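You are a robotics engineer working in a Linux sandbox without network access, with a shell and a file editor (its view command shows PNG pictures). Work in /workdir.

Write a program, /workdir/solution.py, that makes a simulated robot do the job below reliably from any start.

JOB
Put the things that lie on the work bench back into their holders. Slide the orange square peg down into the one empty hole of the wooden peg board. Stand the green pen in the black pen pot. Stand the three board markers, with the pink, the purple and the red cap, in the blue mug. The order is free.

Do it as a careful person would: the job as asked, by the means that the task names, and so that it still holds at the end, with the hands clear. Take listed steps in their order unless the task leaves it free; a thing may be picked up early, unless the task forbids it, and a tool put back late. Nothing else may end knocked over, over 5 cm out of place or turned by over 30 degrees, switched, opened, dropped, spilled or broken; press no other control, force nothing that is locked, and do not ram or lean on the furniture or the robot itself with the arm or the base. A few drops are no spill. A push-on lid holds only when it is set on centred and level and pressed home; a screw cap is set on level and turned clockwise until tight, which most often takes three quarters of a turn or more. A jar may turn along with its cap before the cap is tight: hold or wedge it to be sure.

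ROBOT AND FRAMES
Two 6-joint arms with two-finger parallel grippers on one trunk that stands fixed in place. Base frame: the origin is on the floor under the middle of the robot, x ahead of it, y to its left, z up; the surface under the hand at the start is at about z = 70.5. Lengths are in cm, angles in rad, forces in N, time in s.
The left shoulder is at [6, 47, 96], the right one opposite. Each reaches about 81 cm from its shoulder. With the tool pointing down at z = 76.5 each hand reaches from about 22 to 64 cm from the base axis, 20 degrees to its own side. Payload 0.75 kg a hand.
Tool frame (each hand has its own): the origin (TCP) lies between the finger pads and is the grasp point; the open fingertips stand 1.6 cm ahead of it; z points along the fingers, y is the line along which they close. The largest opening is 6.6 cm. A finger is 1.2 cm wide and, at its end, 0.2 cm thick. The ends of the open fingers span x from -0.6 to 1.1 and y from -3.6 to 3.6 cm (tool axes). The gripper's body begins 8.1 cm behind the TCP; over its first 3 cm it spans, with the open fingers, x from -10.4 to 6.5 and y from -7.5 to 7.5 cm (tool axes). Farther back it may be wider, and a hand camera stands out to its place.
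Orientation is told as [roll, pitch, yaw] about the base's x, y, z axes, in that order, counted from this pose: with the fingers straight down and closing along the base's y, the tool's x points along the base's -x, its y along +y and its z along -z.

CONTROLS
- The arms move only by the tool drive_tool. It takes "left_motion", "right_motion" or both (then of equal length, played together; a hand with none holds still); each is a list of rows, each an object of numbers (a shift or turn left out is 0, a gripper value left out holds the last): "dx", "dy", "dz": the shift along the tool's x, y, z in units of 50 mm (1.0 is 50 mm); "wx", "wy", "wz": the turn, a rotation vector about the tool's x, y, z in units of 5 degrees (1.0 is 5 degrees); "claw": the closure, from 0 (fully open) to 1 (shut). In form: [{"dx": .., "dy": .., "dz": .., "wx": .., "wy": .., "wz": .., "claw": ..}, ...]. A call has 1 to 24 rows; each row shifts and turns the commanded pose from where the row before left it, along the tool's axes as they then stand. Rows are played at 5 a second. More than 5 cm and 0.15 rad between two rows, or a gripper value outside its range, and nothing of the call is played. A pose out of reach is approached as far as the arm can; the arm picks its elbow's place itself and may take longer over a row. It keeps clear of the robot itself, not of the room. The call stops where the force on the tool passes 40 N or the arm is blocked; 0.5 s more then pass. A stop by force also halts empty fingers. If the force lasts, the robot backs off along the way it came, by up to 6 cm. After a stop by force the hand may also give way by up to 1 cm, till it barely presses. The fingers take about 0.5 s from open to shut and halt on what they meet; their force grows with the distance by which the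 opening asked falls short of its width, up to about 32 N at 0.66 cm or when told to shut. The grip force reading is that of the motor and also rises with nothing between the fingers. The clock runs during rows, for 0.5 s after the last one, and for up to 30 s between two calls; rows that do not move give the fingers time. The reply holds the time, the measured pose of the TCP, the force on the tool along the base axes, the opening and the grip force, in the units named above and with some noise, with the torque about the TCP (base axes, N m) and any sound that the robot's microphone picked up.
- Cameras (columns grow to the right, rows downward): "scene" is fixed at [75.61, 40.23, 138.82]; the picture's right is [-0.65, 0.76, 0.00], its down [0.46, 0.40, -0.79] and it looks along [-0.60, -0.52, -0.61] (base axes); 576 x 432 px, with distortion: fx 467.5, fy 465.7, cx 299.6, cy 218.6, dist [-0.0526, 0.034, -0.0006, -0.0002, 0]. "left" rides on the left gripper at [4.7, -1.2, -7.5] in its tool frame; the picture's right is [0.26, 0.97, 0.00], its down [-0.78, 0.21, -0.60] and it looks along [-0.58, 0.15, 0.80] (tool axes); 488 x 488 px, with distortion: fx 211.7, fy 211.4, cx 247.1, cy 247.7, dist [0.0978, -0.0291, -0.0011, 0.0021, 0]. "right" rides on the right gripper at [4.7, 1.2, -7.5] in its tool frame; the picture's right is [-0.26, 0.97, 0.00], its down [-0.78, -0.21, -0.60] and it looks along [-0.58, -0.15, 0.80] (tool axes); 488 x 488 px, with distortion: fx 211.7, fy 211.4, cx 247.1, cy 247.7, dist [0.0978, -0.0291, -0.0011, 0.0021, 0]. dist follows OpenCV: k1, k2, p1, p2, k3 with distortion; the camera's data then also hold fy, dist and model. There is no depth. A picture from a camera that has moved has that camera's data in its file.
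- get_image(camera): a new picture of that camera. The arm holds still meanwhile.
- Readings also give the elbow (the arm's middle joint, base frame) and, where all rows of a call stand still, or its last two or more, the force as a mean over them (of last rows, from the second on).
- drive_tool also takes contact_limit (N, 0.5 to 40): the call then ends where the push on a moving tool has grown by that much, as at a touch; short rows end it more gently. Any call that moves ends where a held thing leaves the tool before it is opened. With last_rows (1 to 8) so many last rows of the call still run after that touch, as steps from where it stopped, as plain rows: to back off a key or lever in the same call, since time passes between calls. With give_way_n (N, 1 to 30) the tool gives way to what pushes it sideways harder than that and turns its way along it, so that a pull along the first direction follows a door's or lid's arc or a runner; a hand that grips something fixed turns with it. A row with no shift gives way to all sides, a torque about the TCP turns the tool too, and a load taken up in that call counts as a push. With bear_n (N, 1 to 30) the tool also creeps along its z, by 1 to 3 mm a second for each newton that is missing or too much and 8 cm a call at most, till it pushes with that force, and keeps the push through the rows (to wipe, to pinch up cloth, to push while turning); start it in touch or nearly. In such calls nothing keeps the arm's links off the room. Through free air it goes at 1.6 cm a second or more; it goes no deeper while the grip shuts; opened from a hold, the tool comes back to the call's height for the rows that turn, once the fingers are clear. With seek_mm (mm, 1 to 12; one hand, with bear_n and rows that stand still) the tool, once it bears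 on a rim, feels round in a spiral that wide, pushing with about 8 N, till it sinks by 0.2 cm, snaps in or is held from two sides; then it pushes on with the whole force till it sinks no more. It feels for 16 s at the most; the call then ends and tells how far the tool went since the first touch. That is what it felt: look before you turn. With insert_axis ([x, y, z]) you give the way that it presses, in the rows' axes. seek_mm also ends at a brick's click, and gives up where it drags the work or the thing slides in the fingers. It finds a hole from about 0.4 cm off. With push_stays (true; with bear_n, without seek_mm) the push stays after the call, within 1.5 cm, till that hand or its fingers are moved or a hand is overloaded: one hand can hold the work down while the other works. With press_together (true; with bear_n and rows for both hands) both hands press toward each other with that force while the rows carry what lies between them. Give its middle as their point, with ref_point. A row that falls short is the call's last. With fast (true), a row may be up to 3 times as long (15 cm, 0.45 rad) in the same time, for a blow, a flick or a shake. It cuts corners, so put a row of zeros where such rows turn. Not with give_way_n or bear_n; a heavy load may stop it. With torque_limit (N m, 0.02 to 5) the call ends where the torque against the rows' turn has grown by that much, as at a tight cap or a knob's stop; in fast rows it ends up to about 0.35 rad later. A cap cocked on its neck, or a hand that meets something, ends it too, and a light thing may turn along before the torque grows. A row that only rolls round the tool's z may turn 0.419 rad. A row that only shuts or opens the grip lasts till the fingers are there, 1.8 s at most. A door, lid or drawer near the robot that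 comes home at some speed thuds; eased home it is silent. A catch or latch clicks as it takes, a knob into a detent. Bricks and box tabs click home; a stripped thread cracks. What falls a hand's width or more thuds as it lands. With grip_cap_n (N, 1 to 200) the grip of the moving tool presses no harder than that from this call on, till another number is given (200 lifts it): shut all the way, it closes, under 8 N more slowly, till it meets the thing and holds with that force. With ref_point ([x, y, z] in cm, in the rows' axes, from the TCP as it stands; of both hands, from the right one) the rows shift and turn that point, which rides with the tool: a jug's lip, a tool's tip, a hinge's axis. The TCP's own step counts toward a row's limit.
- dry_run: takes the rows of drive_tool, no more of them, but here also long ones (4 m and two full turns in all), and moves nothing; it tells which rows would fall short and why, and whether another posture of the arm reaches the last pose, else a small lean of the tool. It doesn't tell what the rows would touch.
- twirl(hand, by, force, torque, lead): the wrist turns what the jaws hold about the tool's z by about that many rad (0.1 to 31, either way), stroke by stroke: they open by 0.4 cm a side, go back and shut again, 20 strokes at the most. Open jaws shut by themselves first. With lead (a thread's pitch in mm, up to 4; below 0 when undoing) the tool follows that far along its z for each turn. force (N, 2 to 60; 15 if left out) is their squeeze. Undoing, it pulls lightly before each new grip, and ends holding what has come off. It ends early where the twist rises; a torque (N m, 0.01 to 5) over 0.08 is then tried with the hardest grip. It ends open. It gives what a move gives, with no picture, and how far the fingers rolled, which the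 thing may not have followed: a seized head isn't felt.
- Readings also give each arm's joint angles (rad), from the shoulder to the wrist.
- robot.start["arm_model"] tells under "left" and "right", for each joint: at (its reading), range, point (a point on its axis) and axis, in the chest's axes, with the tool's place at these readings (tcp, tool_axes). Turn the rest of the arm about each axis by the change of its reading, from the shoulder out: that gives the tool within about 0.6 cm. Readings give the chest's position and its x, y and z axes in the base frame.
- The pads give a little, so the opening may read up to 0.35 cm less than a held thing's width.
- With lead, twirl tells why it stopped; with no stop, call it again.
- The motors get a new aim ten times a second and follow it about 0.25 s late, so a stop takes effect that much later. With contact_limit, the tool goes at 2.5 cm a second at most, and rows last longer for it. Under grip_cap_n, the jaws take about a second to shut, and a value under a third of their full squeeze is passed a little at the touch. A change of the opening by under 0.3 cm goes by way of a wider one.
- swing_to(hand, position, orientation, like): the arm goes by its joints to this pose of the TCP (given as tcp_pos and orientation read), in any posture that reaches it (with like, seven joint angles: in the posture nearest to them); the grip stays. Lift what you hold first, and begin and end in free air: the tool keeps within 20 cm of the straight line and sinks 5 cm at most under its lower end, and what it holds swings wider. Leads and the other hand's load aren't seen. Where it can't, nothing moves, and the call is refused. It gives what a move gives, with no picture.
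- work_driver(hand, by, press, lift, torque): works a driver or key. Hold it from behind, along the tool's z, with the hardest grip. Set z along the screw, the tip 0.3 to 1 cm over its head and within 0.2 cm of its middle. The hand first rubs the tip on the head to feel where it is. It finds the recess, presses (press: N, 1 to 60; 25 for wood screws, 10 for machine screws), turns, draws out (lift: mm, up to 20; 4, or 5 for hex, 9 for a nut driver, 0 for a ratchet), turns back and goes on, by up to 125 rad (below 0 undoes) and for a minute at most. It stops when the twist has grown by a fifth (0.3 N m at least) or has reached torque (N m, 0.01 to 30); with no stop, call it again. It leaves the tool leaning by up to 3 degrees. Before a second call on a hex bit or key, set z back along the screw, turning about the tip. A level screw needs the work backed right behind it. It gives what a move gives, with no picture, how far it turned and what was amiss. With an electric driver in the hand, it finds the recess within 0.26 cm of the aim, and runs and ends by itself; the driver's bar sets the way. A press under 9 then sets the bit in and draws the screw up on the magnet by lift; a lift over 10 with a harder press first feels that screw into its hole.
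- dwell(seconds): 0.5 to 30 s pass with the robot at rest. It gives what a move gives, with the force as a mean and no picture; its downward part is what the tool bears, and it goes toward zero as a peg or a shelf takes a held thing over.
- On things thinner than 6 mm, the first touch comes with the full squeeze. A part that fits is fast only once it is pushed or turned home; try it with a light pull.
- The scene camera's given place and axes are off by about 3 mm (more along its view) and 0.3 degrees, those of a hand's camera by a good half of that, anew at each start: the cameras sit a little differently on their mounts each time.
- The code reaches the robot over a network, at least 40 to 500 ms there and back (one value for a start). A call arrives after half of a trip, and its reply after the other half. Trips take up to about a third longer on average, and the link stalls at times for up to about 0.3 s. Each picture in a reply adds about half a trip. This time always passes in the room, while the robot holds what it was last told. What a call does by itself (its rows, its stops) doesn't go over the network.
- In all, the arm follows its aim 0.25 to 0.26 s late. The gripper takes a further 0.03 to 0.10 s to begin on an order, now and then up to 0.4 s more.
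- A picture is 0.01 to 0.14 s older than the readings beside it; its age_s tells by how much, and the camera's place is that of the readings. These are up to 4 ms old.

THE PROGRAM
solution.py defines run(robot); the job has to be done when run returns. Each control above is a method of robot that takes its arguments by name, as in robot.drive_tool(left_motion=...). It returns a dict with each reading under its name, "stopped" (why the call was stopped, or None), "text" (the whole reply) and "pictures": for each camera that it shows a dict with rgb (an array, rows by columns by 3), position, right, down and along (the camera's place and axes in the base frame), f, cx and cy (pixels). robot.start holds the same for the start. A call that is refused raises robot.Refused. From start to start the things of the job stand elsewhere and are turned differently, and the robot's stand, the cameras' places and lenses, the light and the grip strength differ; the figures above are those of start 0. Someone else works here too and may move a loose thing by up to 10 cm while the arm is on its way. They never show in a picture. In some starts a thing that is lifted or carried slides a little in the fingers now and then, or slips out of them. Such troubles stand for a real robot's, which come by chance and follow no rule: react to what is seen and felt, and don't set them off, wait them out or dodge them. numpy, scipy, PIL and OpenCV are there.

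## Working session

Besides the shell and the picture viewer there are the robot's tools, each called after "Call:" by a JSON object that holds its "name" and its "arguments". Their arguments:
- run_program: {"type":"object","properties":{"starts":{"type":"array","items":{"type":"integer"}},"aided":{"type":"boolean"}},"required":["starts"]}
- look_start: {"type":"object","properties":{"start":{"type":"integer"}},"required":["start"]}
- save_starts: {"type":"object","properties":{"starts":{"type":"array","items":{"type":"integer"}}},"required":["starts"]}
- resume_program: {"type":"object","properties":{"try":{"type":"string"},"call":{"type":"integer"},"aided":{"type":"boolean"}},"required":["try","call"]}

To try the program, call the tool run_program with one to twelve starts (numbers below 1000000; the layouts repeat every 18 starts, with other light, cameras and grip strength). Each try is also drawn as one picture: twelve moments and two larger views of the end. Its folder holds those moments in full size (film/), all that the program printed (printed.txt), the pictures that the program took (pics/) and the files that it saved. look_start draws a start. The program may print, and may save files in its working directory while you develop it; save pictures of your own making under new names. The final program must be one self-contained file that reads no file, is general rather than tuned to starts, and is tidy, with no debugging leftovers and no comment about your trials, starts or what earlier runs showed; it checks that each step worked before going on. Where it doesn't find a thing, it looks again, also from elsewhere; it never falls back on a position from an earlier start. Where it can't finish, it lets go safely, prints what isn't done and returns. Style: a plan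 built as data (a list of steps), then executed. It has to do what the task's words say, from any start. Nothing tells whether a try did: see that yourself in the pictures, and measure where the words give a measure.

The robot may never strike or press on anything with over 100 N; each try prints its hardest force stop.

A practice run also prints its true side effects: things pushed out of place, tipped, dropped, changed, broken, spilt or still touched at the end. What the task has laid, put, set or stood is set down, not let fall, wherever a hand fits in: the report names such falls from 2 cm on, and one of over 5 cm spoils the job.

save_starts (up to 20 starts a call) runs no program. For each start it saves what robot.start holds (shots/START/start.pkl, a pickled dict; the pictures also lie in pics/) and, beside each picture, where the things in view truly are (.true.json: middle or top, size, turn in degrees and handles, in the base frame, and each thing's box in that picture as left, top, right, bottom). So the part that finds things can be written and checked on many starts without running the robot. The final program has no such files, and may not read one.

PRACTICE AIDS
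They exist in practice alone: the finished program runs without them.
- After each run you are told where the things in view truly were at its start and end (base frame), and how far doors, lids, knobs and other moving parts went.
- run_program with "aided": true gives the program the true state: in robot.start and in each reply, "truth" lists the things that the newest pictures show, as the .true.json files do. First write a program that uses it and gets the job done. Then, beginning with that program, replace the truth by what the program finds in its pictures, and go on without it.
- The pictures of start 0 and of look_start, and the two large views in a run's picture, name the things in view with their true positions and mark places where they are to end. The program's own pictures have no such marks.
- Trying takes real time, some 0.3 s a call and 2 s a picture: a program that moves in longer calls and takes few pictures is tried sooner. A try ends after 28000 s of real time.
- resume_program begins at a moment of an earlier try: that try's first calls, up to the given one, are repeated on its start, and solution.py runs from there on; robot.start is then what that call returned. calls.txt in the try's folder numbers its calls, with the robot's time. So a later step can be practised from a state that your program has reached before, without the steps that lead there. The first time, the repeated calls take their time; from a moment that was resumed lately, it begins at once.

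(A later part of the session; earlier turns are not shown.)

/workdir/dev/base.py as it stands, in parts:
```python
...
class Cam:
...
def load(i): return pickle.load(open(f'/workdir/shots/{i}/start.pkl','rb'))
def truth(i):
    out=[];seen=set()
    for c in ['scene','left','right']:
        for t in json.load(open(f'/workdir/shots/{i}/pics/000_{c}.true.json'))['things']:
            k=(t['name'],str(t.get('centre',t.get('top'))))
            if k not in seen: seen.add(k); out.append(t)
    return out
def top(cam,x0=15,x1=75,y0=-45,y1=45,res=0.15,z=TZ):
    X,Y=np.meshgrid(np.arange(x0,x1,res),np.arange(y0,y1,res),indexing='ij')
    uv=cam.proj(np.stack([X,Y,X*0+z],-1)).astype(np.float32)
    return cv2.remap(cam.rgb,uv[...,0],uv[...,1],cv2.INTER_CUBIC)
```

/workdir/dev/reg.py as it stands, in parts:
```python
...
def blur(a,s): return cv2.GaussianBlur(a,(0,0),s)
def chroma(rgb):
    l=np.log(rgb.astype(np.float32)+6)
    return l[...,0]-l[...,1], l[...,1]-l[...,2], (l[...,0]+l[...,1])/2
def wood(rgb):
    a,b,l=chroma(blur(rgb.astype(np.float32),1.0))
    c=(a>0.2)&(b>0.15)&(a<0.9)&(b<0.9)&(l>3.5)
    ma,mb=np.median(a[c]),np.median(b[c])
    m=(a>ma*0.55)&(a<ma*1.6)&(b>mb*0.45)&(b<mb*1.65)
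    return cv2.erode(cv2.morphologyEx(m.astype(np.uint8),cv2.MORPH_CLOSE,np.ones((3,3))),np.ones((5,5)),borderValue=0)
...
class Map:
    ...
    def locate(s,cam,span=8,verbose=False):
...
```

```bash
cd /workdir/dev; cat > t6.py <<'E'
from reg import *
HUES={'pink':(0.36,-0.55),'red':(0.55,-0.3),'purple':(-0.36,-0.9),'blue':(-0.8,-1.05),'green':(-0.75,0),'orange':(0.17,0.45),'beige':(-0.26,-0.07),'white':(-0.41,-0.41)}
def classes(rgb):
    a,b,l=chroma(blur(rgb.astype(np.float32),0.6)); m=wood(rgb)>0
    a=a-np.median(a[m]);b=b-np.median(b[m]);w=m.astype(np.float32)
    sm=lambda v: cv2.resize(blur(cv2.resize(v,None,fx=.25,fy=.25,interpolation=cv2.INTER_AREA),5),v.shape[::-1])
    l=l-(sm(l*w)+0.003*np.median(l[m]))/(sm(w)+0.003)
    C={}
    for k,(p,q) in HUES.items():
        n=np.hypot(p,q);t=(a*p+b*q)/n**2;e=(a*q-b*p)/n
        C[k]=np.clip((t-0.15)/0.7,0,1)*np.exp(-(e/(0.08+0.15*n*np.clip(t,0,2)))**4)
        if k in('white','beige'): C[k]*=np.clip((1.7-t)/0.3,0,1)
    C['white']*=np.clip((l+0.7)/0.5,0,1);C['beige']*=np.clip((l+0.9)/0.5,0,1)
    C['dark']=np.clip((-l-0.1)/0.8,0,1)*np.clip(-(a+b)/0.3,0,1)*np.clip((1.3-np.maximum(-(a+b),2.5*abs(a-b)))/0.3,0,1)
    return C
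COL={'pink':(255,100,200),'red':(255,0,0),'purple':(130,0,255),'blue':(0,90,255),'green':(0,255,0),'orange':(255,140,0),'beige':(150,150,0),'white':(255,255,255),'dark':(0,120,120)}
def show(rgb):
    C=classes(rgb);return np.clip(sum(C[k][...,None]*np.array(COL[k]) for k in C),0,255).astype(np.uint8)
if __name__=='__main__':
    L=pickle.load(open('../runs/003_start3/log.pkl','rb'))['log'];P=[e['pic']['rgb'] for e in L if e['tag']=='pic']
    ims=[load(0)['pictures']['scene']['rgb'][:432,:488],load(17)['pictures']['scene']['rgb'][:432,88:],P[7][:432],P[14][:432]]
    cv2.imwrite('a.png',np.vstack([np.hstack(ims),np.hstack([show(i) for i in ims])])[...,::-1])
E
python3 t6.py
```

```text
(no output)
```

View /workdir/dev/a.png

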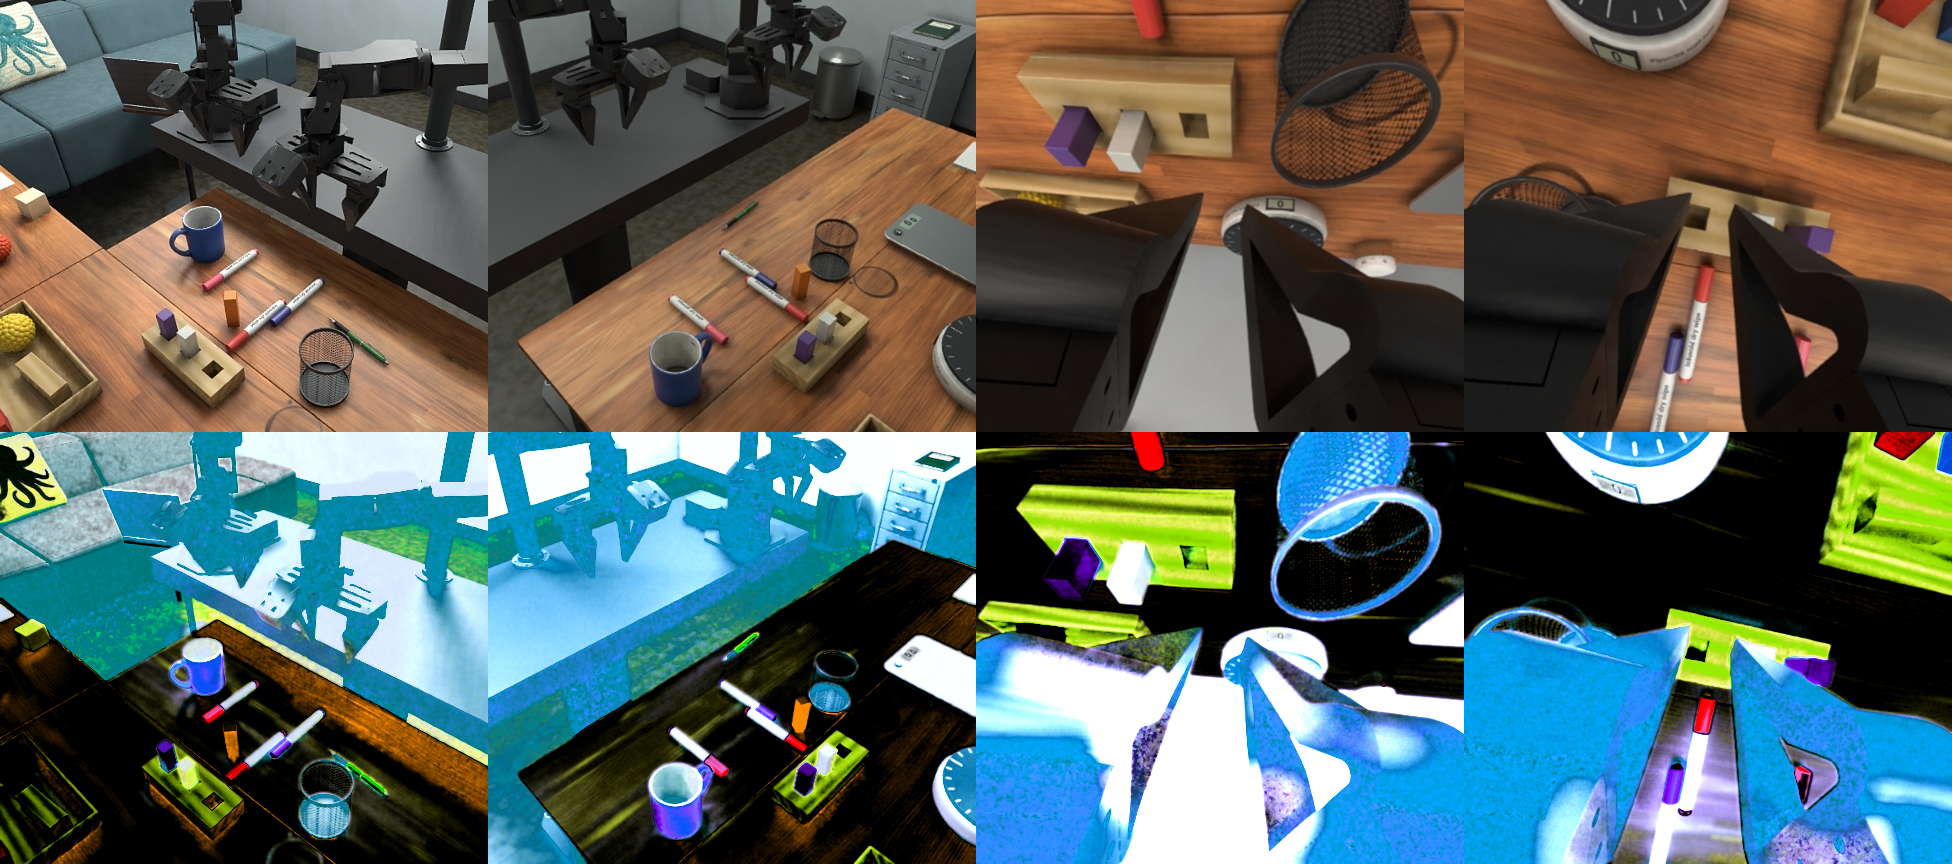

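```bash
cd /workdir/dev; cat > t7.py <<'E'
from reg import *
D=pickle.load(open('../runs/003_start3/log.pkl','rb'));L=[e for e in D['log'] if e['tag']=='pic']
M=Map(Cam(L[0]['pic']))
def view(k,x0,x1,y0,y1,z,res=0.025):
    c,q=M.locate(Cam(L[k]['pic']));im=top(c,x0,x1,y0,y1,res,z).copy()
    for x in range(int(x0),int(x1)):
        for y in range(int(y0),int(y1)): cv2.circle(im,(int((y-y0)/res),int((x-x0)/res)),1,(0,255,255),-1)
    return im
a=view(20,19,38,24,38,71.0);b=view(1,22,41,-4,4,71.35);c=view(7,47,57,-15,8,73.9)
W=np.zeros((800,1800,3),np.uint8);W[:760,:560]=a;W[:760,560:880]=b;W[:400,880:1800]=c
W[400:,880:1280]=cv2.resize(load(0)['pictures']['right']['rgb'][80:200,105:225],(400,400),interpolation=cv2.INTER_CUBIC)
W[400:,1280:1680]=cv2.resize(L[0]['pic']['rgb'][240:432,150:342],(400,400),interpolation=cv2.INTER_CUBIC)
cv2.imwrite('a.png',W[...,::-1])
E
python3 t7.py
```

```text
(no output)
```

View /workdir/dev/a.png

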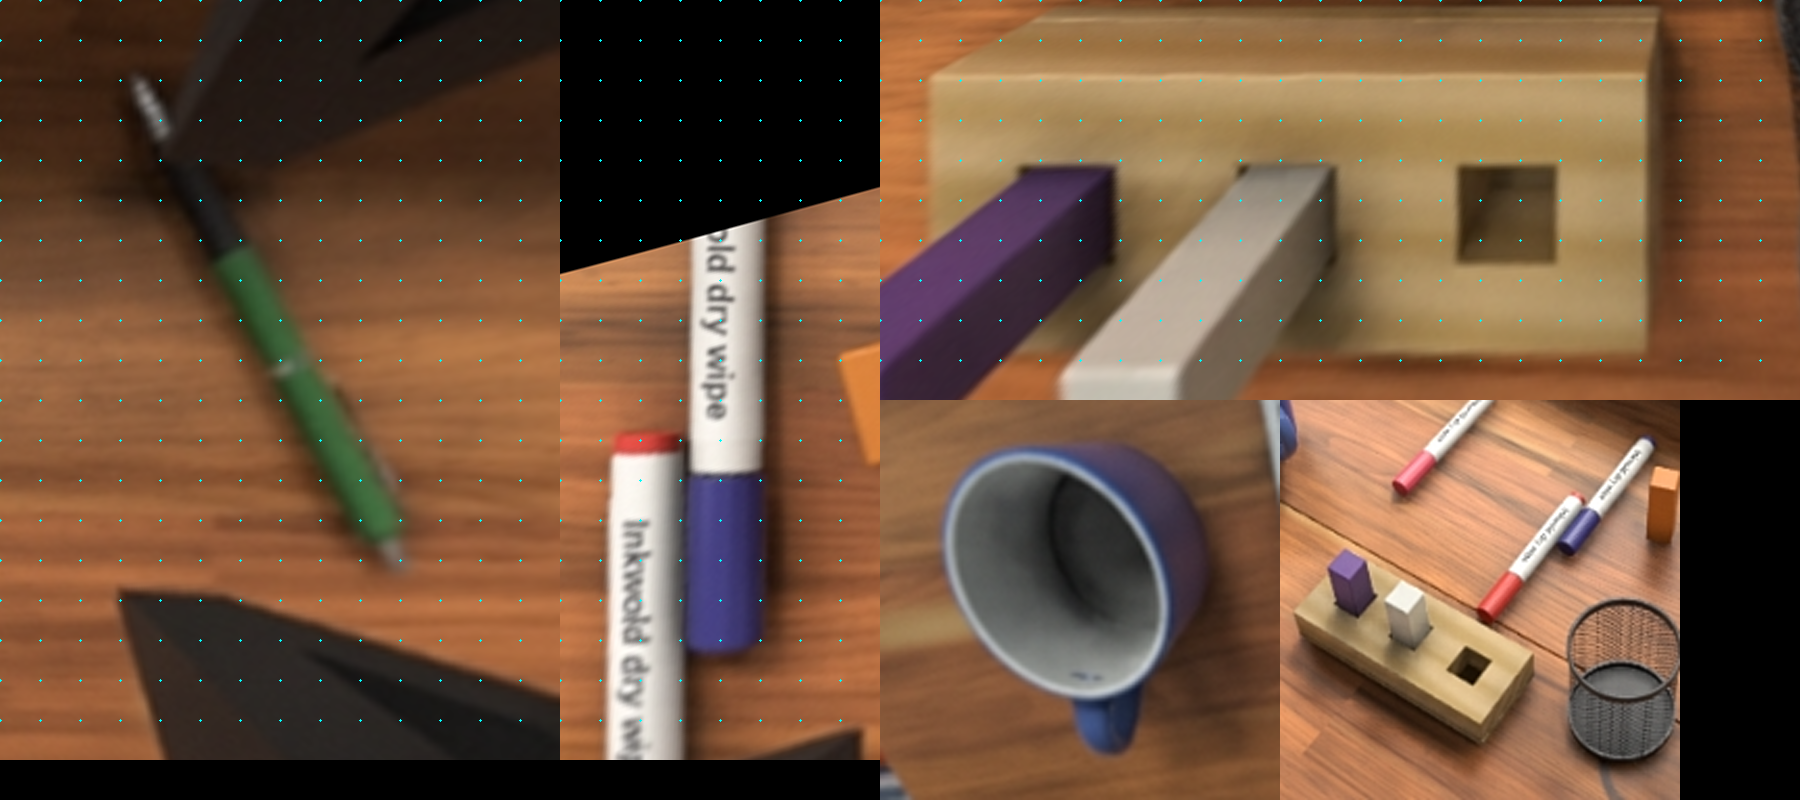

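```bash
cd /workdir; mkdir -p src
cat > src/a_geometry.py <<'E'
"""Put a peg, a pen and three markers that lie on a work bench back into their holders.

All poses are 4 x 4 matrices, in cm, in the frame in which the scene camera sees the bench.
The hands are tied to that frame by matching the bench's grain between their cameras and the
scene camera. Things are found by fitting models of them to the pictures.
"""
from dataclasses import dataclass, field
from functools import cached_property
from itertools import product

import cv2
import numpy as np
from scipy.spatial import ConvexHull
from scipy.spatial.transform import Rotation

BENCH = 70.5
EX, EY, EZ = np.eye(3)
HANDS = ("left", "right")


class Trouble(Exception):
    """A step did not work out; the text tells how."""


# ---------------------------------------------------------------- geometry

def unit(v):
    return v / np.maximum(np.linalg.norm(v, axis=-1, keepdims=True), 1e-9)


def frame(rotation=None, origin=(0, 0, 0)):
    pose = np.eye(4)
    if rotation is not None:
        pose[:3, :3] = rotation
    pose[:3, 3] = origin
    return pose


def inverse(pose):
    return frame(pose[:3, :3].T, -pose[:3, 3] @ pose[:3, :3])


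def carry(pose, points):
    return np.asarray(points, float) @ pose[:3, :3].T + pose[:3, 3]


def shifted(pose, by):
    return frame(pose[:3, :3], pose[:3, 3] + by)


def spin(vector):
    return cv2.Rodrigues(np.asarray(vector, float))[0]


def spin_of(rotation):
    return Rotation.from_matrix(rotation).as_rotvec()


def twist(six):
    return frame(spin(six[3:]), six[:3])


def about_z(angle):
    c, s = np.cos(angle), np.sin(angle)
    return np.array([[c, -s, 0], [s, c, 0], [0, 0, 1]])


def about_y(angle):
    c, s = np.cos(angle), np.sin(angle)
    return np.array([[c, 0, s], [0, 1, 0], [-s, 0, c]])


def blend(start, end, share):
    turn = spin(share * spin_of(end[:3, :3] @ start[:3, :3].T))
    return frame(turn @ start[:3, :3], start[:3, 3] + share * (end[:3, 3] - start[:3, 3]))


def circle(count):
    angles = np.arange(count) * 2 * np.pi / count
    return np.stack([np.cos(angles), np.sin(angles), np.zeros(count)], -1)


def corners(xs, ys, zs):
    return np.array(list(product(xs, ys, zs)), float)


def drum(radius, low, high, sides=12):
    ring = circle(sides) * radius / np.cos(np.pi / sides)
    return np.vstack([ring + low * EZ, ring + high * EZ])


def segment_gap(points, start, end):
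    along = end - start
    share = np.clip((points - start) @ along / (along @ along), 0, 1)
    return np.linalg.norm(points - start - share[..., None] * along, axis=-1)


class Solid:
    """A convex body, kept as the planes of its faces."""

    def __init__(self, planes):
        self.planes = planes

    @classmethod
    def around(cls, points):
        return cls(np.unique(ConvexHull(points).equations.round(4), axis=0))

    def at(self, pose):
        return Solid(self.planes @ inverse(pose))

    def gap(self, points):
        return (points @ self.planes[:, :3].T + self.planes[:, 3]).max(-1)

    def hides(self, eye, points, grow):
        start = self.planes[:, :3] @ eye + self.planes[:, 3] - grow
        rate = (points - eye) @ self.planes[:, :3].T
        meet = -start / np.where(np.abs(rate) < 1e-9, 1e-9, rate)
        enter = np.where(rate <= -1e-9, meet, 0).max(-1)
        leave = np.where(rate > -1e-9, meet, 1).min(-1)
        return np.maximum(enter, 0) < np.minimum(leave, 1)


E
cat > src/b_pictures.py <<'E'
# ---------------------------------------------------------------- pictures

# Hues as (log red/green, log green/blue), counted from the hue of the bench's wood.
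HUES = {"pink": (0.36, -0.55), "red": (0.55, -0.3), "purple": (-0.36, -0.9),
        "blue": (-0.75, -1.0), "green": (-0.75, 0.0), "orange": (0.17, 0.45),
        "beige": (-0.26, -0.07), "grey": (-0.41, -0.41)}
LAYERS = list(HUES) + ["white", "dark", "shade", "light"]


def blur(image, sigma):
    return cv2.GaussianBlur(image, (0, 0), sigma)


def ramp(value, low, high):
    return np.clip((value - low) / (high - low), 0, 1)


class View:
    """A picture, its camera's pose and the parts of the robot that block the sight."""

    def __init__(self, picture, screens=(), slack=0.0):
        self.rgb = picture["rgb"].astype(np.float32)
        u, _, v = np.linalg.svd(np.array([picture[k] for k in ("right", "down", "along")]).T)
        self.pose = frame(u @ v, picture["position"])
        self.focal = np.array([picture["f"], picture.get("fy", picture["f"])])
        self.centre = np.array([picture["cx"], picture["cy"]])
        self.dist = np.array(picture.get("dist", np.zeros(5)), float)
        self.size = np.array(self.rgb.shape[1::-1])
        self.screens = list(screens)
        self.slack = slack
        self.wood_hue = None

    @property
    def eye(self):
        return self.pose[:3, 3]

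    def project(self, points):
        local = (points - self.eye) @ self.pose[:3, :3]
        depth = np.maximum(local[..., 2], 1e-3)
        x, y = np.clip(local[..., 0] / depth, -2, 2), np.clip(local[..., 1] / depth, -2, 2)
        k1, k2, p1, p2, k3 = self.dist
        r2 = x * x + y * y
        bounded = np.minimum(r2, 2.6)
        gain = 1 + bounded * (k1 + bounded * (k2 + bounded * k3))
        return np.stack([x * gain + 2 * p1 * x * y + p2 * (r2 + 2 * x * x),
                         y * gain + 2 * p2 * x * y + p1 * (r2 + 2 * y * y)],
                        -1) * self.focal + self.centre

    def rays(self, pixels):
        matrix = np.array([[self.focal[0], 0, self.centre[0]],
                           [0, self.focal[1], self.centre[1]], [0, 0, 1]])
        flat = cv2.undistortPoints(pixels.reshape(-1, 1, 2).astype(float), matrix, self.dist)[:, 0]
        return unit(np.c_[flat, np.ones(len(flat))]) @ self.pose[:3, :3].T

    def on_level(self, pixels, height):
        rays = self.rays(pixels)
        return self.eye + rays * ((height - self.eye[2]) / np.minimum(rays[:, 2:], -0.05))

    def within(self, pixels, border=2):
        return ((pixels > border) & (pixels < self.size - 1 - border)).all(-1)

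    def sees(self, points, others=(), grow=0.2):
        seen = self.within(self.project(points))
        for solid in (*self.screens, *others):
            seen &= ~solid.hides(self.eye, points, grow)
        return seen

    def tones(self, sigma):
        logs = np.log(blur(self.rgb, sigma) + 6)
        return (logs[..., 0] - logs[..., 1], logs[..., 1] - logs[..., 2],
                (logs[..., 0] + logs[..., 1]) / 2)

    @cached_property
    def open_area(self):
        grid = np.stack(np.meshgrid(*(np.arange(3, n - 3, 6) for n in self.size)), -1)
        seen = self.sees(self.on_level(grid, BENCH), grow=0.4).reshape(grid.shape[:2])
        return cv2.resize(seen.astype(np.float32), tuple(self.size)) > 0.99

    @cached_property
    def wood(self):
        """Where the picture shows the bench's wood."""
        a, b, light = self.tones(1.0)
        brown = (a > 0.2) & (b > 0.15) & (a < 0.9) & (b < 0.9) & (light > 3.5) & self.open_area
        if brown.sum() < 500:
            return np.zeros(a.shape, bool)
        a, b = a / np.median(a[brown]), b / np.median(b[brown])
        mask = (a > 0.55) & (a < 1.6) & (b > 0.45) & (b < 1.65) & self.open_area
        mask = cv2.morphologyEx(mask.astype(np.uint8), cv2.MORPH_CLOSE, np.ones((3, 3)))
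        return cv2.erode(mask, np.ones((5, 5)), borderValue=0) > 0

    def hue_of_wood(self):
        a, b, _ = self.tones(1.0)
        return np.array([np.median(a[self.wood]), np.median(b[self.wood])])

    @cached_property
    def layers(self):
        """For each name in LAYERS, how much each pixel looks like it."""
        a, b, light = self.tones(0.6)
        hue = self.hue_of_wood() if self.wood_hue is None else self.wood_hue
        a, b = a - hue[0], b - hue[1]
        weight = self.wood.astype(np.float32)
        usual = np.median(light[self.wood] if self.wood.any() else light)

        def spread(image):
            small = cv2.resize(image, None, fx=0.25, fy=0.25, interpolation=cv2.INTER_AREA)
            return cv2.resize(blur(small, 6), tuple(self.size))

        light = light - (spread(light * weight) + 0.02 * usual) / (spread(weight) + 0.02)
        found = {}
        for name, (p, q) in HUES.items():
            norm = np.hypot(p, q)
            along, across = (a * p + b * q) / norm ** 2, (a * q - b * p) / norm
            width = 0.08 + 0.15 * norm * np.clip(along, 0, 2)
            found[name] = ramp(along, 0.15, 0.85) * np.exp(-(across / width) ** 4)
            if name in ("grey", "beige"):
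                found[name] *= ramp(along, 1.7, 1.35)
        for name in ("purple", "blue"):
            found[name] *= ramp(b, -0.45, -0.7)
        found["pink"] *= ramp(a, -0.05, 0.12)
        found["beige"] *= ramp(light, -0.9, -0.4)
        found["white"] = found["grey"] * ramp(light, -0.7, -0.1)
        found["dark"] = (ramp(light, -0.05, -0.85) * ramp(a + b, 0.05, -0.25)
                         * ramp(np.maximum(-a - b, 2.5 * np.abs(a - b)), 1.3, 1.0))
        found["light"] = np.exp(light)
        found["shade"] = 1 - found["light"]
        return np.stack([found[name] for name in LAYERS]).astype(np.float32)

    def read(self, pixels, layer):
        pixels = np.clip(pixels, 0, self.size - 1.001)
        whole = pixels.astype(int)
        u, v = whole[..., 0], whole[..., 1]
        du, dv = pixels[..., 0] - u, pixels[..., 1] - v
        image = self.layers
        return ((image[layer, v, u] * (1 - du) + image[layer, v, u + 1] * du) * (1 - dv)
                + (image[layer, v + 1, u] * (1 - du) + image[layer, v + 1, u + 1] * du) * dv)


class GrainMap:
    """The bench's grain seen from above; tells where a hand's camera truly is."""

    CELL, CORNER, SHAPE, SCALES = 0.15, np.array([12.0, -57.0]), (440, 760), (0.45, 0.18)

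    def __init__(self, view):
        cells = np.stack(np.indices(self.SHAPE), -1) * self.CELL + self.CORNER
        self.grid = np.dstack([cells, np.full(self.SHAPE, BENCH)]).astype(np.float32)
        light, valid = self.flatten(view)
        self.bare = valid
        self.levels = []
        for scale in self.SCALES:
            grain, weight = self.band(light, valid, scale)
            self.levels.append(np.dstack([grain, *np.gradient(grain, self.CELL),
                                          cv2.erode(weight, np.ones((3, 3)))]))

    def flatten(self, view):
        offset = self.grid - view.eye
        distance = np.linalg.norm(offset, axis=-1)
        u, v = np.moveaxis(view.project(self.grid).astype(np.float32), -1, 0)
        light = np.where(self.CELL * view.focal[0] / distance > 1.8,
                         cv2.remap(view.tones(1.2)[2], u, v, cv2.INTER_LINEAR),
                         cv2.remap(view.tones(0.3)[2], u, v, cv2.INTER_LINEAR))
        valid = cv2.remap(view.wood.astype(np.uint8), u, v, cv2.INTER_NEAREST) > 0
        valid &= offset @ view.pose[:3, 2] > 0.4 * distance
        valid &= distance ** 2 < 0.55 * (view.eye[2] - BENCH) * view.focal[0]
        return light, valid

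    def band(self, light, valid, scale):
        weight, sigma = valid.astype(np.float32), scale / self.CELL

        def mean(image, width):
            return blur(image * weight, width) / (blur(weight, width) + 1e-4)

        grain = mean(light, sigma) - mean(light, 3 * sigma)
        weight = weight * (blur(weight, sigma) > 0.85)
        return grain * weight / (np.sqrt(mean(grain ** 2, 8 * sigma)) + 0.008), weight

    def look_up(self, level, x, y):
        u, v = ((np.atleast_2d(c) - o) / self.CELL for c, o in zip((y, x), self.CORNER[::-1]))
        return cv2.remap(self.levels[level], u.astype(np.float32), v.astype(np.float32),
                         cv2.INTER_LINEAR).reshape(x.shape + (4,))

    def samples(self, view, flat, level, count):
        grain, weight = self.band(*flat, self.SCALES[level])
        chosen = np.random.default_rng(0).permutation(np.flatnonzero(weight))[:count]
        return carry(inverse(view.pose), self.grid.reshape(-1, 3)[chosen]), grain.ravel()[chosen]

    def align(self, level, rays, grain, pose, guess, rounds):
        """Gives the pose, how well the grain matches, on how many samples, and the pose's weight."""
        prior = np.diag([10.0] * 3 + [1000.0] * 3)
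        for _ in range(rounds):
            reach = rays @ pose[:3, :3].T
            reach *= (BENCH - pose[2, 3]) / np.minimum(reach[:, 2:], -1e-3)
            known = self.look_up(level, *(reach + pose[:3, 3]).T[:2])
            used, miss = known[:, 3] > 0.99, grain - known[:, 0]
            slope = np.c_[known[:, 1:3], -(known[:, 1:3] * reach[:, :2]).sum(1) / reach[:, 2]]
            jacobian = np.c_[slope, np.cross(reach, slope)]
            weighted = jacobian.T * (used / (1 + miss ** 2))
            weight = weighted @ jacobian
            pull = np.r_[guess[:3, 3] - pose[:3, 3], spin_of(guess[:3, :3] @ pose[:3, :3].T)]
            step = 1.5 * np.linalg.solve(weight + prior, weighted @ miss + prior @ pull)
            pose = frame(spin(step[3:]) @ pose[:3, :3], pose[:3, 3] + step[:3])
        a, b = grain[used], known[used, 0]
        return pose, a @ b / np.sqrt((a @ a) * (b @ b) + 1e-9), used.sum(), weight

    def locate(self, view, span):
        """The camera's pose and its weight, sought within span degrees of the view's; or None."""
        guess = view.pose
        flat = self.flatten(view)
        rays, grain = self.samples(view, flat, 0, 3000)
        if len(grain) < 1500:
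            return None
        tilts = np.radians(np.arange(-span, span + 1))
        turns = Rotation.from_rotvec(corners(tilts, tilts, tilts[::2])).as_matrix()
        reach = np.einsum("kij,nj->ikn", turns, rays[:700] @ guess[:3, :3].T, optimize=True)
        reach *= (BENCH - guess[2, 3]) / np.minimum(reach[2], -1e-3)
        known = self.look_up(0, reach[0] + guess[0, 3], reach[1] + guess[1, 3])[..., 0]
        scores = known @ grain[:700] / np.sqrt((known ** 2).sum(1) + 30)
        tries = [self.align(0, rays, grain, frame(turns[i] @ guess[:3, :3], guess[:3, 3]), guess, 12)
                 for i in np.argsort(-scores)[:span]]
        view.pose = max(tries, key=lambda found: found[1] * np.sqrt(found[2]))[0]
        rays, grain = self.samples(view, self.flatten(view), 1, 20000)
        pose, match, count, weight = view.pose, 0, 0, None
        if len(grain) > 1500:
            pose, match, count, weight = self.align(1, rays, grain, view.pose, guess, 15)
        view.pose = guess
        return (pose, weight) if match > 0.6 and count > 2500 else None

    def is_bare(self, points):
        """The share of these points that lie over plain bench."""
        cells = ((points[:, :2] - self.CORNER) / self.CELL).astype(int)
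        cells = np.clip(cells, 0, np.array(self.SHAPE) - 1)
        return self.bare[cells[:, 0], cells[:, 1]].mean()


E
cat > src/c_models.py <<'E'
# ---------------------------------------------------------------- models of the things

OUTLINE, MARK, WIRE = range(3)
LYING = about_y(np.pi / 2)


class Model:
    """Edges and coloured spots by which a thing is known, and the room it takes."""

    def __init__(self, anchor, stances, symmetry=1):
        self.anchor = anchor        # a colour and the place on the thing where it shows
        self.stances = stances      # the ways it can rest on the bench
        self.symmetry = symmetry    # how often it repeats in a full turn; 0 if round
        self.edges = np.zeros((0, 15))
        self.spots = np.zeros((0, 5))
        self.solids = []

    def edge(self, kind, colour, points, tangent, normal=EZ, other=EZ, radius=0.0):
        columns = [np.broadcast_to(v, points.shape) for v in (points, tangent, normal, other)]
        tail = np.tile([radius, kind, LAYERS.index(colour)], (len(points), 1))
        self.edges = np.vstack([self.edges, np.hstack(columns + [tail])])

    def wire(self, colour, points, tangent, radius):
        for sign in (1, -1):
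            self.edge(WIRE, colour, points, sign * tangent, radius=radius)

    def tube(self, colour, radius, low, high, step=0.4):
        self.wire(colour, np.arange(low + step / 2, high, step)[:, None] * EZ, EZ, radius)

    def end(self, colour, radius, height, facing, kind=OUTLINE, count=20):
        ring = circle(count)
        self.edge(kind, colour, ring * radius + height * EZ, np.cross(EZ, ring), ring, facing * EZ)

    def box(self, colour, half, step):
        for axis, a, b in product(range(3), (1, -1), (1, -1)):
            along, first, second = np.roll(np.eye(3), -axis, 0)
            length = half[axis] - 0.15
            places = np.linspace(-length, length, int(2 * length / step) + 2)[:, None] * along
            self.edge(OUTLINE, colour, places + (a * first + b * second) * half, along,
                      a * first, b * second)

    def spot(self, colour, weight, points):
        points = np.atleast_2d(points)
        tail = np.tile([LAYERS.index(colour), weight / len(points)], (len(points), 1))
        self.spots = np.vstack([self.spots, np.hstack([points, tail])])

    def seen_edges(self, pose, view, others):
        """Points on the edges in sight, their outward directions and their colours."""
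        points, tangent, normal, other = np.split(self.edges[:, :12], 4, 1)
        radius, kind, layer = self.edges[:, 12:].T
        sight = unit(points - carry(inverse(pose), view.eye))
        side = np.cross(tangent, sight)
        first, second = (normal * sight).sum(1) < -0.02, (other * sight).sum(1) < -0.02
        shown = np.select([kind == OUTLINE, kind == MARK],
                          [first != second, (normal * sight).sum(1) < -0.25], True)
        shown &= np.linalg.norm(side, axis=1) > 0.12
        hint = np.where((kind == MARK)[:, None], other, normal + other)
        side = unit(side) * np.where(kind == WIRE, 1, np.sign((side * hint).sum(1)))[:, None]
        points = carry(pose, points + side * radius[:, None])[shown]
        seen = view.sees(points, others)
        return (points[seen], (side[shown] @ pose[:3, :3].T)[seen], layer[shown][seen].astype(int),
                seen.mean() if len(seen) else 0.0)


def rod_model(anchor, length, radius, grips):
    """A long thing along its z. grips: (end that goes down, distance from the other end, cost)."""
    model = Model(anchor, [frame(LYING, (0, 0, BENCH + radius))])
    model.length, model.radius, model.grips, model.square = length, radius, grips, False
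    model.solids = [Solid.around(drum(radius, -length / 2, length / 2, 8))]
    return model


def marker_model(colour):
    model = rod_model((colour, 5 * EZ), 14.25, 0.87, [(1, 2.0, 0.0), (1, 2.8, 0.3), (-1, 2.2, 1.2)])
    model.tube("white", 0.85, -6.5, 2.8)
    model.tube(colour, 0.9, 3.0, 7.0, 0.3)
    model.end(colour, 0.85, 7.1, 1)
    model.end(colour, 0.88, 2.9, -1, MARK)
    model.end("white", 0.85, -6.6, -1, MARK)
    model.spot("white", 0.5, corners([0], [-0.3, 0.3], np.linspace(-6, 2.3, 6)))
    model.spot(colour, 0.5, corners([0], [0], [3.6, 5, 6.4]))
    model.spot(colour, -0.3, corners([0], [0], [0.5, 1.8, 8.2]))
    model.spot(colour, -0.3, corners([0], [-1.7, 1.7], [4, 6]))
    model.spot("white", -0.3, corners([0], [-1.7, 1.7], [-5, -2, 1]))
    return model


def pen_model():
    model = rod_model(("green", 2 * EZ), 14.2, 0.5, [(-1, 2.2, 0.0), (-1, 2.9, 0.3), (1, 3.0, 0.8)])
    model.tube("green", 0.5, -1.9, 5.9, 0.3)
    model.tube("dark", 0.45, -5.0, -2.1)
    model.end("green", 0.48, -2.0, -1, MARK)
    model.end("green", 0.45, 6.0, 1, MARK)
    model.spot("green", 0.75, corners([0], [0], np.linspace(-1.5, 5.5, 8)))
    model.spot("dark", 0.25, corners([0], [0], [-4.6, -3.7, -2.8]))
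    model.spot("green", -0.3, corners([0], [0], [-4, -3, 7]))
    model.spot("green", -0.7, corners([0], [-1.4, 1.4], [-1, 2, 5]))
    return model


def peg_model():
    model = rod_model(("orange", 0 * EZ), 7.5, 1.1, [(1, 2.2, 0.0), (-1, 2.2, 0.0)])
    model.stances.insert(0, frame(None, (0, 0, BENCH + 3.75)))
    model.square, model.symmetry = True, 2
    model.box("orange", np.array([1.1, 1.1, 3.75]), 0.3)
    model.spot("orange", 1.0, corners([-0.6, 0.6], [-0.6, 0.6], [-3.2, -1, 1, 3.2]))
    model.solids = [Solid.around(corners([-1.1, 1.1], [-1.1, 1.1], [-3.75, 3.75]))]
    return model


def cup_model(anchor, radius, height, floor, inner):
    model = Model(anchor, [frame(None, (0, 0, BENCH))], 0)
    model.radius, model.height, model.floor, model.inner = radius, height, floor, inner
    model.solids = [Solid.around(drum(radius, 0, height, 16))]
    return model


def mug_model():
    model = cup_model(("blue", 3 * EZ), 3.9, 9.5, 1.0, 3.45)
    ring = circle(48)
    model.tube("blue", 3.88, 0.8, 8.5)
    model.end("blue", 3.8, 0.2, -1, count=40)
    model.edge(MARK, "grey", ring * 3.68 + 9.5 * EZ, np.cross(EZ, ring), EZ, ring)
    model.spot("grey", 0.5, circle(8) * 2.8 + 9.5 * EZ)
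    model.spot("blue", 0.9, circle(8) * 3.0 + 0.6 * EZ)
    model.handle = Solid.around(corners([3, 7.8], [-0.9, 0.9], [1.5, 9.0]))
    return model


def pot_model():
    model = cup_model(("dark", 0.7 * EZ), 4.0, 9.8, 0.7, 3.6)
    ring = circle(48)
    model.wire("dark", ring * 3.82 + 9.6 * EZ, np.cross(EZ, ring), 0.2)
    model.end("dark", 3.95, 0.1, -1, count=48)
    model.end("dark", 3.95, 0.7, 1, count=48)
    model.spot("dark", 0.7, circle(12) * 3.1 + 0.6 * EZ)
    model.spot("dark", 0.5, circle(24) * 3.82 + 9.6 * EZ)
    model.spot("dark", -0.7, circle(12) * 5.0 + 0.4 * EZ)
    return model


BOARD_TOP, HOLE_FLOOR, HOLE_HALF, HOLE_PITCH = 3.4, 0.8, 1.25, 5.5


def board_model(empty=None):
    """The peg board; empty is the place of the empty hole along the board's y."""
    model = Model(("beige", BOARD_TOP * EZ + 2.5 * EX), [frame(None, (0, 0, BENCH))], 2)
    model.box("beige", np.array([3.47, 8.97, BOARD_TOP / 2]), 0.6)
    model.edges[:, 2] += BOARD_TOP / 2
    model.spot("beige", 1.0, corners([-2.6, 2.6], np.linspace(-8, 8, 7), [BOARD_TOP]))
    model.spot("beige", -0.6, corners([-4.6, 4.6], [-7, 0, 7], [BOARD_TOP / 2]))
    model.spot("beige", -0.4, corners([-2, 2], [-10.2, 10.2], [BOARD_TOP / 2]))
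    model.solids = [Solid.around(corners([-3.5, 3.5], [-9, 9], [0, BOARD_TOP]))]
    model.empty, model.pegs = empty, []
    for place in (-HOLE_PITCH, 0.0, HOLE_PITCH):
        if place == empty:
            for out in circle(4):
                along = np.cross(EZ, out)
                rim = np.linspace(-1.05, 1.05, 15)[:, None] * along + HOLE_HALF * out
                model.edge(MARK, "shade", rim + (0, place, BOARD_TOP), along, EZ, out)
        elif empty is not None:
            model.pegs.append(Solid.around(
                corners([-1.2, 1.2], [place - 1.2, place + 1.2], [BOARD_TOP, HOLE_FLOOR + 7.5])))
    model.solids += model.pegs
    return model


# ---------------------------------------------------------------- fitting models to pictures

@dataclass
class Fit:
    pose: np.ndarray
    support: float      # how well the edges in sight agree with the pictures, 0 to 1
    seen: float         # the largest share of the edges that one picture has in sight

    @property
    def good(self):
        return self.support > 0.5 and self.seen > 0.3


def freedom(shifts, turns):
    """Rows of (shift, turn) in which a pose may change; their lengths are the expected sizes."""
    return np.array([np.r_[s, 0, 0, 0] for s in shifts] + [np.r_[0, 0, 0, t] for t in turns])


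def on_bench(model, size):
    return freedom([size * EX, size * EY], [size * 0.3 * EZ] if model.symmetry else [])


def edge_offsets(view, pixels, normals, layer, window):
    """For each edge point: how far along its normal the picture's edge lies, and how strong."""
    width = np.maximum(window / 4, 1.0)[:, None]
    places = np.linspace(-1, 1, 21) * window[:, None]

    def profile(at):
        return view.read(pixels[:, None] + at[..., None] * normals[:, None], layer[:, None])

    drop = np.maximum(profile(places - width) - profile(places + width), 0)
    peak = np.argmax(drop * np.exp(-(places / window[:, None]) ** 2), 1)
    rows = np.arange(len(peak))
    near = drop ** 2 * (np.abs(places - places[rows, peak][:, None]) <= 1.5 * width)
    return (near * places).sum(1) / (near.sum(1) + 1e-9), drop[rows, peak]


def edge_pixels(view, points, outward):
    pixels = view.project(points)
    across = (view.project(points + 0.01 * outward) - pixels) / 0.01
    return pixels, unit(across), np.linalg.norm(across, axis=1)


def judge(model, pose, views, others):
    total = count = seen = 0.0
    for view in views:
        points, outward, layer, share = model.seen_edges(pose, view, others)
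        pixels, normals, scale = edge_pixels(view, points, outward)
        step = normals * np.clip(0.2 * scale, 1.5, 3.5)[:, None]
        drop = view.read(pixels - step, layer) - view.read(pixels + step, layer)
        total, count = total + ramp(drop, 0.05, 0.35).sum(), count + len(drop)
        seen = max(seen, share)
    return Fit(pose, total / max(count, 12), seen)


def refine(model, guess, views, moves, reach, others=(), pivot=None):
    """Fits the model's edges to the views, changing the guess only by the given moves."""
    free = len(moves)
    pivot = guess[:3, 3] if pivot is None else pivot
    state, pose = np.zeros(free + 3 * len(views)), guess
    for span in np.r_[np.geomspace(reach, 0.15, 7), 0.15, 0.15]:
        weight, pull = np.eye(len(state)), -state
        for index, view in enumerate(views):
            points, outward, layer, _ = model.seen_edges(pose, view, others)
            if len(points) < 6:
                continue
            pixels, normals, scale = edge_pixels(view, points, outward)
            own = slice(free + 3 * index, free + 3 * index + 3)
            jacobian = np.zeros((len(points), len(state)))
            lever = points - pivot - state[:free] @ moves[:, :3]
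            jacobian[:, :free] = scale[:, None] * np.c_[outward, np.cross(lever, outward)] @ moves.T
            # Each picture may show the thing a little too fat and a little shifted.
            jacobian[:, own] = np.c_[np.full(len(points), 0.7), view.slack * scale[:, None] * normals]
            pixels = pixels + normals * (jacobian[:, own] @ state[own])[:, None]
            window = np.clip(span * scale, 2.5, 40)
            offset, strength = edge_offsets(view, pixels, normals, layer, window)
            trust = ramp(strength, 0.05, 0.35) / (1 + (offset / (0.4 * window)) ** 2)
            weighted = jacobian.T * trust * 60 / max(len(points), 40)
            weight += weighted @ jacobian
            pull = pull + weighted @ offset
        state = state + np.linalg.solve(weight, pull)
        change = state[:free] @ moves
        pose = frame(None, pivot) @ twist(change) @ frame(None, -pivot) @ guess
    return judge(model, pose, views, others)


def spot_scores(model, rotations, places, view):
    pixels = view.project(np.einsum("hij,nj->hni", rotations, model.spots[:, :3]) + places[:, None])
    values = view.read(pixels, model.spots[:, 3].astype(int)) * view.within(pixels)
    return values @ model.spots[:, 4]


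def search(model, view, allowed, others=(), tries=6):
    """Fits of the model resting on the bench at an allowed place, the best first."""
    colour, spot = model.anchor
    strength = view.layers[LAYERS.index(colour)] * view.open_area
    pixels = np.argwhere(strength > 0.35)[:, ::-1]
    if not len(pixels):
        return []
    yaws = np.arange(0, 2 * np.pi / model.symmetry, np.pi / 24) if model.symmetry else [0.0]
    fits = []
    for stance in model.stances:
        anchors = view.on_level(pixels, carry(stance, spot)[2])
        anchors = anchors[allowed(anchors)]
        anchors = np.unique(np.round(anchors / 0.5), axis=0)[:, :2] * 0.5
        anchors = np.c_[anchors, np.full(len(anchors), carry(stance, spot)[2])]
        anchors = np.random.default_rng(0).permutation(anchors)[:30000 // len(yaws)]
        if not len(anchors):
            continue
        rotations = np.repeat([about_z(yaw) @ stance[:3, :3] for yaw in yaws], len(anchors), 0)
        places = np.tile(anchors, (len(yaws), 1)) - rotations @ spot
        scores = spot_scores(model, rotations, places, view)
        for _ in range(tries):
            best = np.argmax(scores)
            if scores[best] < 0.3:
                break
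            for turn in (0, 0.5, -0.5) if len(model.stances) > 1 and stance[2, 2] > 0.5 else (0,):
                guess = frame(about_z(turn) @ rotations[best], places[best])
                fit = refine(model, guess, [view], on_bench(model, 2.0), 1.0, others)
                if fit.good and allowed(fit.pose[:3, 3]):
                    fill = spot_scores(model, fit.pose[None, :3, :3], fit.pose[None, :3, 3], view)
                    fits.append((fit.support + 0.5 * fill[0], fit))
            scores[np.linalg.norm(places - places[best], axis=1) < 1.5] = 0
    return [fit for _, fit in sorted(fits, key=lambda pair: -pair[0])]


E
cat > dev/build.sh <<'E'
#!/bin/bash
cd /workdir; cat src/[a-y]_*.py > dev/sol.py; cp dev/sol.py solution.py
if [ "$1" = debug ]; then cat src/z_debug.py >> solution.py; fi
E
chmod +x dev/build.sh; dev/build.sh; cd dev; cat > p1.py <<'E'
import sys,time,pickle,json
from sol import *
from base import load,truth
np.set_printoptions(precision=2,suppress=True,linewidth=200)
def draw(im,view,model,pose,k=1,col=(0,255,0),others=()):
    p,o,l,_=model.seen_edges(pose,view,others)
    for u in view.project(p): cv2.circle(im,tuple(((u+.5)*k-.5).round().astype(int).tolist()),1 if k>2 else 0,col,-1)
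M={'pink':marker_model('pink'),'red':marker_model('red'),'purple':marker_model('purple'),'pen':pen_model(),'peg':peg_model(),'mug':mug_model(),'pot':pot_model(),'board':board_model()}
def truths(T):
    hole=[t for t in T if t['name']=='left peg hole'][0]['top'];o={'board':(np.array(hole)-[0,5.5,0],0)}
    for t in T:
        n=t['name'];c=np.array(t.get('centre',[0,0,0]))
        if n=='board marker': o[{-17:'pink',-1:'purple',-3:'red'}[round(c[1]-hole[1])]]=(c+[0.875,0,0],0)
        if n=='pen':o['pen']=(c,t['yaw'])
        if n=='pen pot':o['pot']=(c,0)
        if n=='mug':o['mug']=(c-1.9*np.array([np.cos(np.radians(t['yaw'])),np.sin(np.radians(t['yaw'])),0]),0)
        if n=='square peg' and c[2]<74.6:o['peg']=(c,t['yaw'])
    return o
allowed=lambda p:(p[...,0]>18)&(p[...,0]<70)&(np.abs(p[...,1])<48)
if __name__=='__main__':
  for i in range(18):
    s=load(i);v=View(s['pictures']['scene']);T=truths(truth(i));im=cv2.resize(s['pictures']['scene']['rgb'],None,fx=3,fy=3,interpolation=cv2.INTER_CUBIC)
    t=time.time();F={n:search(m,v,allowed) for n,m in M.items()};t=time.time()-t
    E={n:f[0].pose[:2,3]-T[n][0][:2] for n,f in F.items() if f and n in T};off=np.median(list(E.values()),0)
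    out=[]
    for n,f in F.items():
        if not f: out.append(n+' NONE');continue
        draw(im,v,M[n],f[0].pose,3);R=f[0].pose
        alt=[g.support for g in f if np.linalg.norm(g.pose[:3,3]-R[:3,3])>3]
        ye=''
        if n in('peg','board'): ye='/%.0f'%((np.degrees(np.arctan2(R[1,0],R[0,0]))-T[n][1]+45)%90-45)
        out.append('%s %.2f e%.1f%s%s'%(n,f[0].support,np.linalg.norm(E[n]-off),ye,' alt%.2f'%alt[0] if alt else ''))
    print(i,off,'%.1fs'%t,' | '.join(out));cv2.imwrite(f'o{i}.png',im[...,::-1])
E
python3 p1.py
```

```text
0 [-1.12 -1.18] 3.4s pink 0.78 e0.3 alt0.59 | red 0.88 e0.1 alt0.85 | purple 0.92 e0.1 | pen 0.85 e0.3 alt0.67 | peg 0.67 e2.3/7 | mug 0.60 e0.9 | pot NONE | board NONE
1 [-0.17  0.57] 3.6s pink 0.88 e0.3 alt0.65 | red 0.84 e0.1 alt0.75 | purple 0.97 e0.3 alt0.50 | pen 0.95 e0.2 alt0.79 | peg 0.93 e0.4/4 alt0.83 | mug NONE | pot 0.69 e0.1 | board 0.88 e0.1/0 alt0.67
2 [ 0.13 -0.17] 3.6s pink 0.90 e0.1 alt0.55 | red 0.83 e0.1 alt0.81 | purple 0.95 e0.1 alt0.57 | pen 0.76 e0.3 alt0.67 | peg 0.68 e0.4/-6 | mug NONE | pot NONE | board NONE
3 [ 0.4  -0.87] 3.9s pink 0.74 e0.1 alt0.65 | red 0.71 e0.2 alt0.80 | purple 0.89 e0.1 | pen 0.94 e0.3 alt0.78 | peg 0.74 e0.2/6 | mug NONE | pot NONE | board NONE
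4 [ 0.16 -1.3 ] 4.0s pink 0.83 e0.4 alt0.66 | red 0.93 e0.1 alt0.78 | purple 1.00 e0.3 | pen 0.85 e1.0 alt0.69 | peg 0.82 e0.7/1 alt0.53 | mug 0.69 e1.5 | pot 0.68 e0.4 | board 0.84 e0.1/-0 alt0.54
5 [0.58 0.01] 3.5s pink 0.86 e0.1 alt0.68 | red 0.82 e0.1 alt0.78 | purple 0.87 e0.2 | pen 0.91 e0.0 alt0.83 | peg 0.88 e0.2/1 alt0.69 | mug NONE | pot 0.72 e0.2 | board NONE
6 [-0.48 -0.93] 2.5s pink 0.96 e0.3 | red 0.99 e0.1 alt0.76 | purple 1.00 e0.2 alt0.51 | pen 0.93 e0.4 alt0.80 | peg 0.85 e0.3/5 alt0.79 | mug NONE | pot 0.74 e0.4 | board 0.86 e0.1/-0 alt0.54
7 [ 0.14 -0.13] 1.9s pink 0.98 e0.0 | red 0.99 e0.1 alt0.51 | purple 0.99 e0.2 alt0.50 | pen 0.89 e0.0 alt0.83 | peg 0.87 e0.4/4 alt0.63 | mug NONE | pot 0.51 e0.0 | board 0.98 e0.1/0 alt0.59
8 [-0.03  0.02] 2.6s pink 0.87 e0.1 alt0.70 | red 0.85 e0.1 alt0.72 | purple 0.95 e0.3 | pen 0.96 e0.1 alt0.80 | peg 1.00 e0.2/12 alt0.76 | mug NONE | pot 0.71 e0.1 | board 0.51 e4.5/-4
9 [-0.3  -0.85] 2.7s pink 0.87 e0.3 alt0.57 | red 0.85 e0.2 alt0.75 | purple 0.96 e0.2 | pen 0.95 e0.5 alt0.80 | peg 0.74 e0.1/2 alt0.60 | mug NONE | pot 0.77 e0.2 | board NONE
10 [-0.1   0.06] 2.7s pink 0.88 e0.3 alt0.66 | red 0.94 e0.1 | purple 0.99 e0.1 | pen 0.99 e0.2 alt0.85 | peg 0.72 e0.1/3 alt0.54 | mug NONE | pot 0.58 e0.0 | board 0.98 e0.1/-0 alt0.90
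11 [-1.1 -0.5] 3.0s pink 0.90 e0.2 alt0.70 | red 0.90 e0.2 alt0.80 | purple 0.91 e0.1 alt0.58 | pen 0.95 e0.3 alt0.78 | peg 0.76 e0.3/2 alt0.69 | mug 0.51 e0.6 | pot 0.72 e0.5 | board NONE
12 [0.41 0.18] 2.3s pink 0.95 e0.0 alt0.59 | red 0.94 e0.1 alt0.65 | purple 0.99 e0.1 alt0.50 | pen 0.93 e0.3 alt0.77 | peg 0.90 e0.2/-7 alt0.74 | mug NONE | pot 0.65 e0.2 | board 1.00 e0.1/0 alt0.55
13 [ 0.26 -0.42] 2.8s pink 0.78 e0.1 | red 0.77 e0.1 alt0.75 | purple 0.90 e0.2 | pen 0.95 e0.2 alt0.81 | peg 0.67 e0.2/2 alt0.57 | mug NONE | pot NONE | board NONE
14 [-0.38 -0.82] 3.0s pink 0.90 e0.5 | red 0.94 e0.2 alt0.78 | purple 1.00 e0.3 alt0.53 | pen 0.93 e0.9 alt0.80 | peg 0.80 e0.5/-4 alt0.57 | mug 0.61 e0.6 | pot 0.68 e0.3 | board 0.82 e0.1/-0 alt0.52
15 [-0.25 -0.6 ] 3.3s pink 1.00 e0.1 | red 0.86 e0.1 alt0.75 | purple 0.99 e0.1 alt0.56 | pen 0.96 e0.2 alt0.80 | peg 0.82 e0.5/-3 alt0.76 | mug 0.56 e0.5 | pot 0.72 e0.3 | board 0.92 e0.0/0 alt0.56
16 [0.19 0.27] 3.3s pink 0.85 e0.0 alt0.55 | red 0.84 e0.1 alt0.78 | purple 0.91 e0.1 alt0.62 | pen 0.96 e0.1 alt0.79 | peg 0.82 e0.2/2 alt0.54 | mug NONE | pot NONE | board NONE
17 [ 0.69 -0.37] 3.0s pink 0.86 e0.3 | red 0.85 e0.2 alt0.71 | purple 0.90 e0.4 | pen 0.94 e0.6 alt0.79 | peg 0.90 e0.3/0 alt0.69 | mug NONE | pot 0.63 e0.2 | board NONE
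```

```bash
cd /workdir/dev; cat > p2.py <<'E'
from p1 import *
rows=[]
for i in (0,3,13,17):
    s=load(i);v=View(s['pictures']['scene']);T=truths(truth(i));row=[]
    for n,ls,z in (('mug',['blue','grey'],75),('pot',['dark'],75),('board',['beige'],73),('peg',['orange'],74)):
        u=v.project(np.r_[T[n][0][:2],z]);h={'board':60,'peg':35}.get(n,50)
        A=np.array([[200/(2*h),0,-(u[0]-h)*200/(2*h)],[0,200/(2*h),-(u[1]-h)*200/(2*h)]])
        row.append(cv2.warpAffine(s['pictures']['scene']['rgb'],A,(200,200),flags=cv2.INTER_CUBIC))
        for l in ls: row.append(np.dstack([cv2.warpAffine((v.layers[LAYERS.index(l)]*255).astype(np.uint8),A,(200,200))]*3))
    rows.append(np.hstack(row))
cv2.imwrite('a.png',np.vstack(rows)[...,::-1])
E
python3 p2.py
```

```text
(no output)
```

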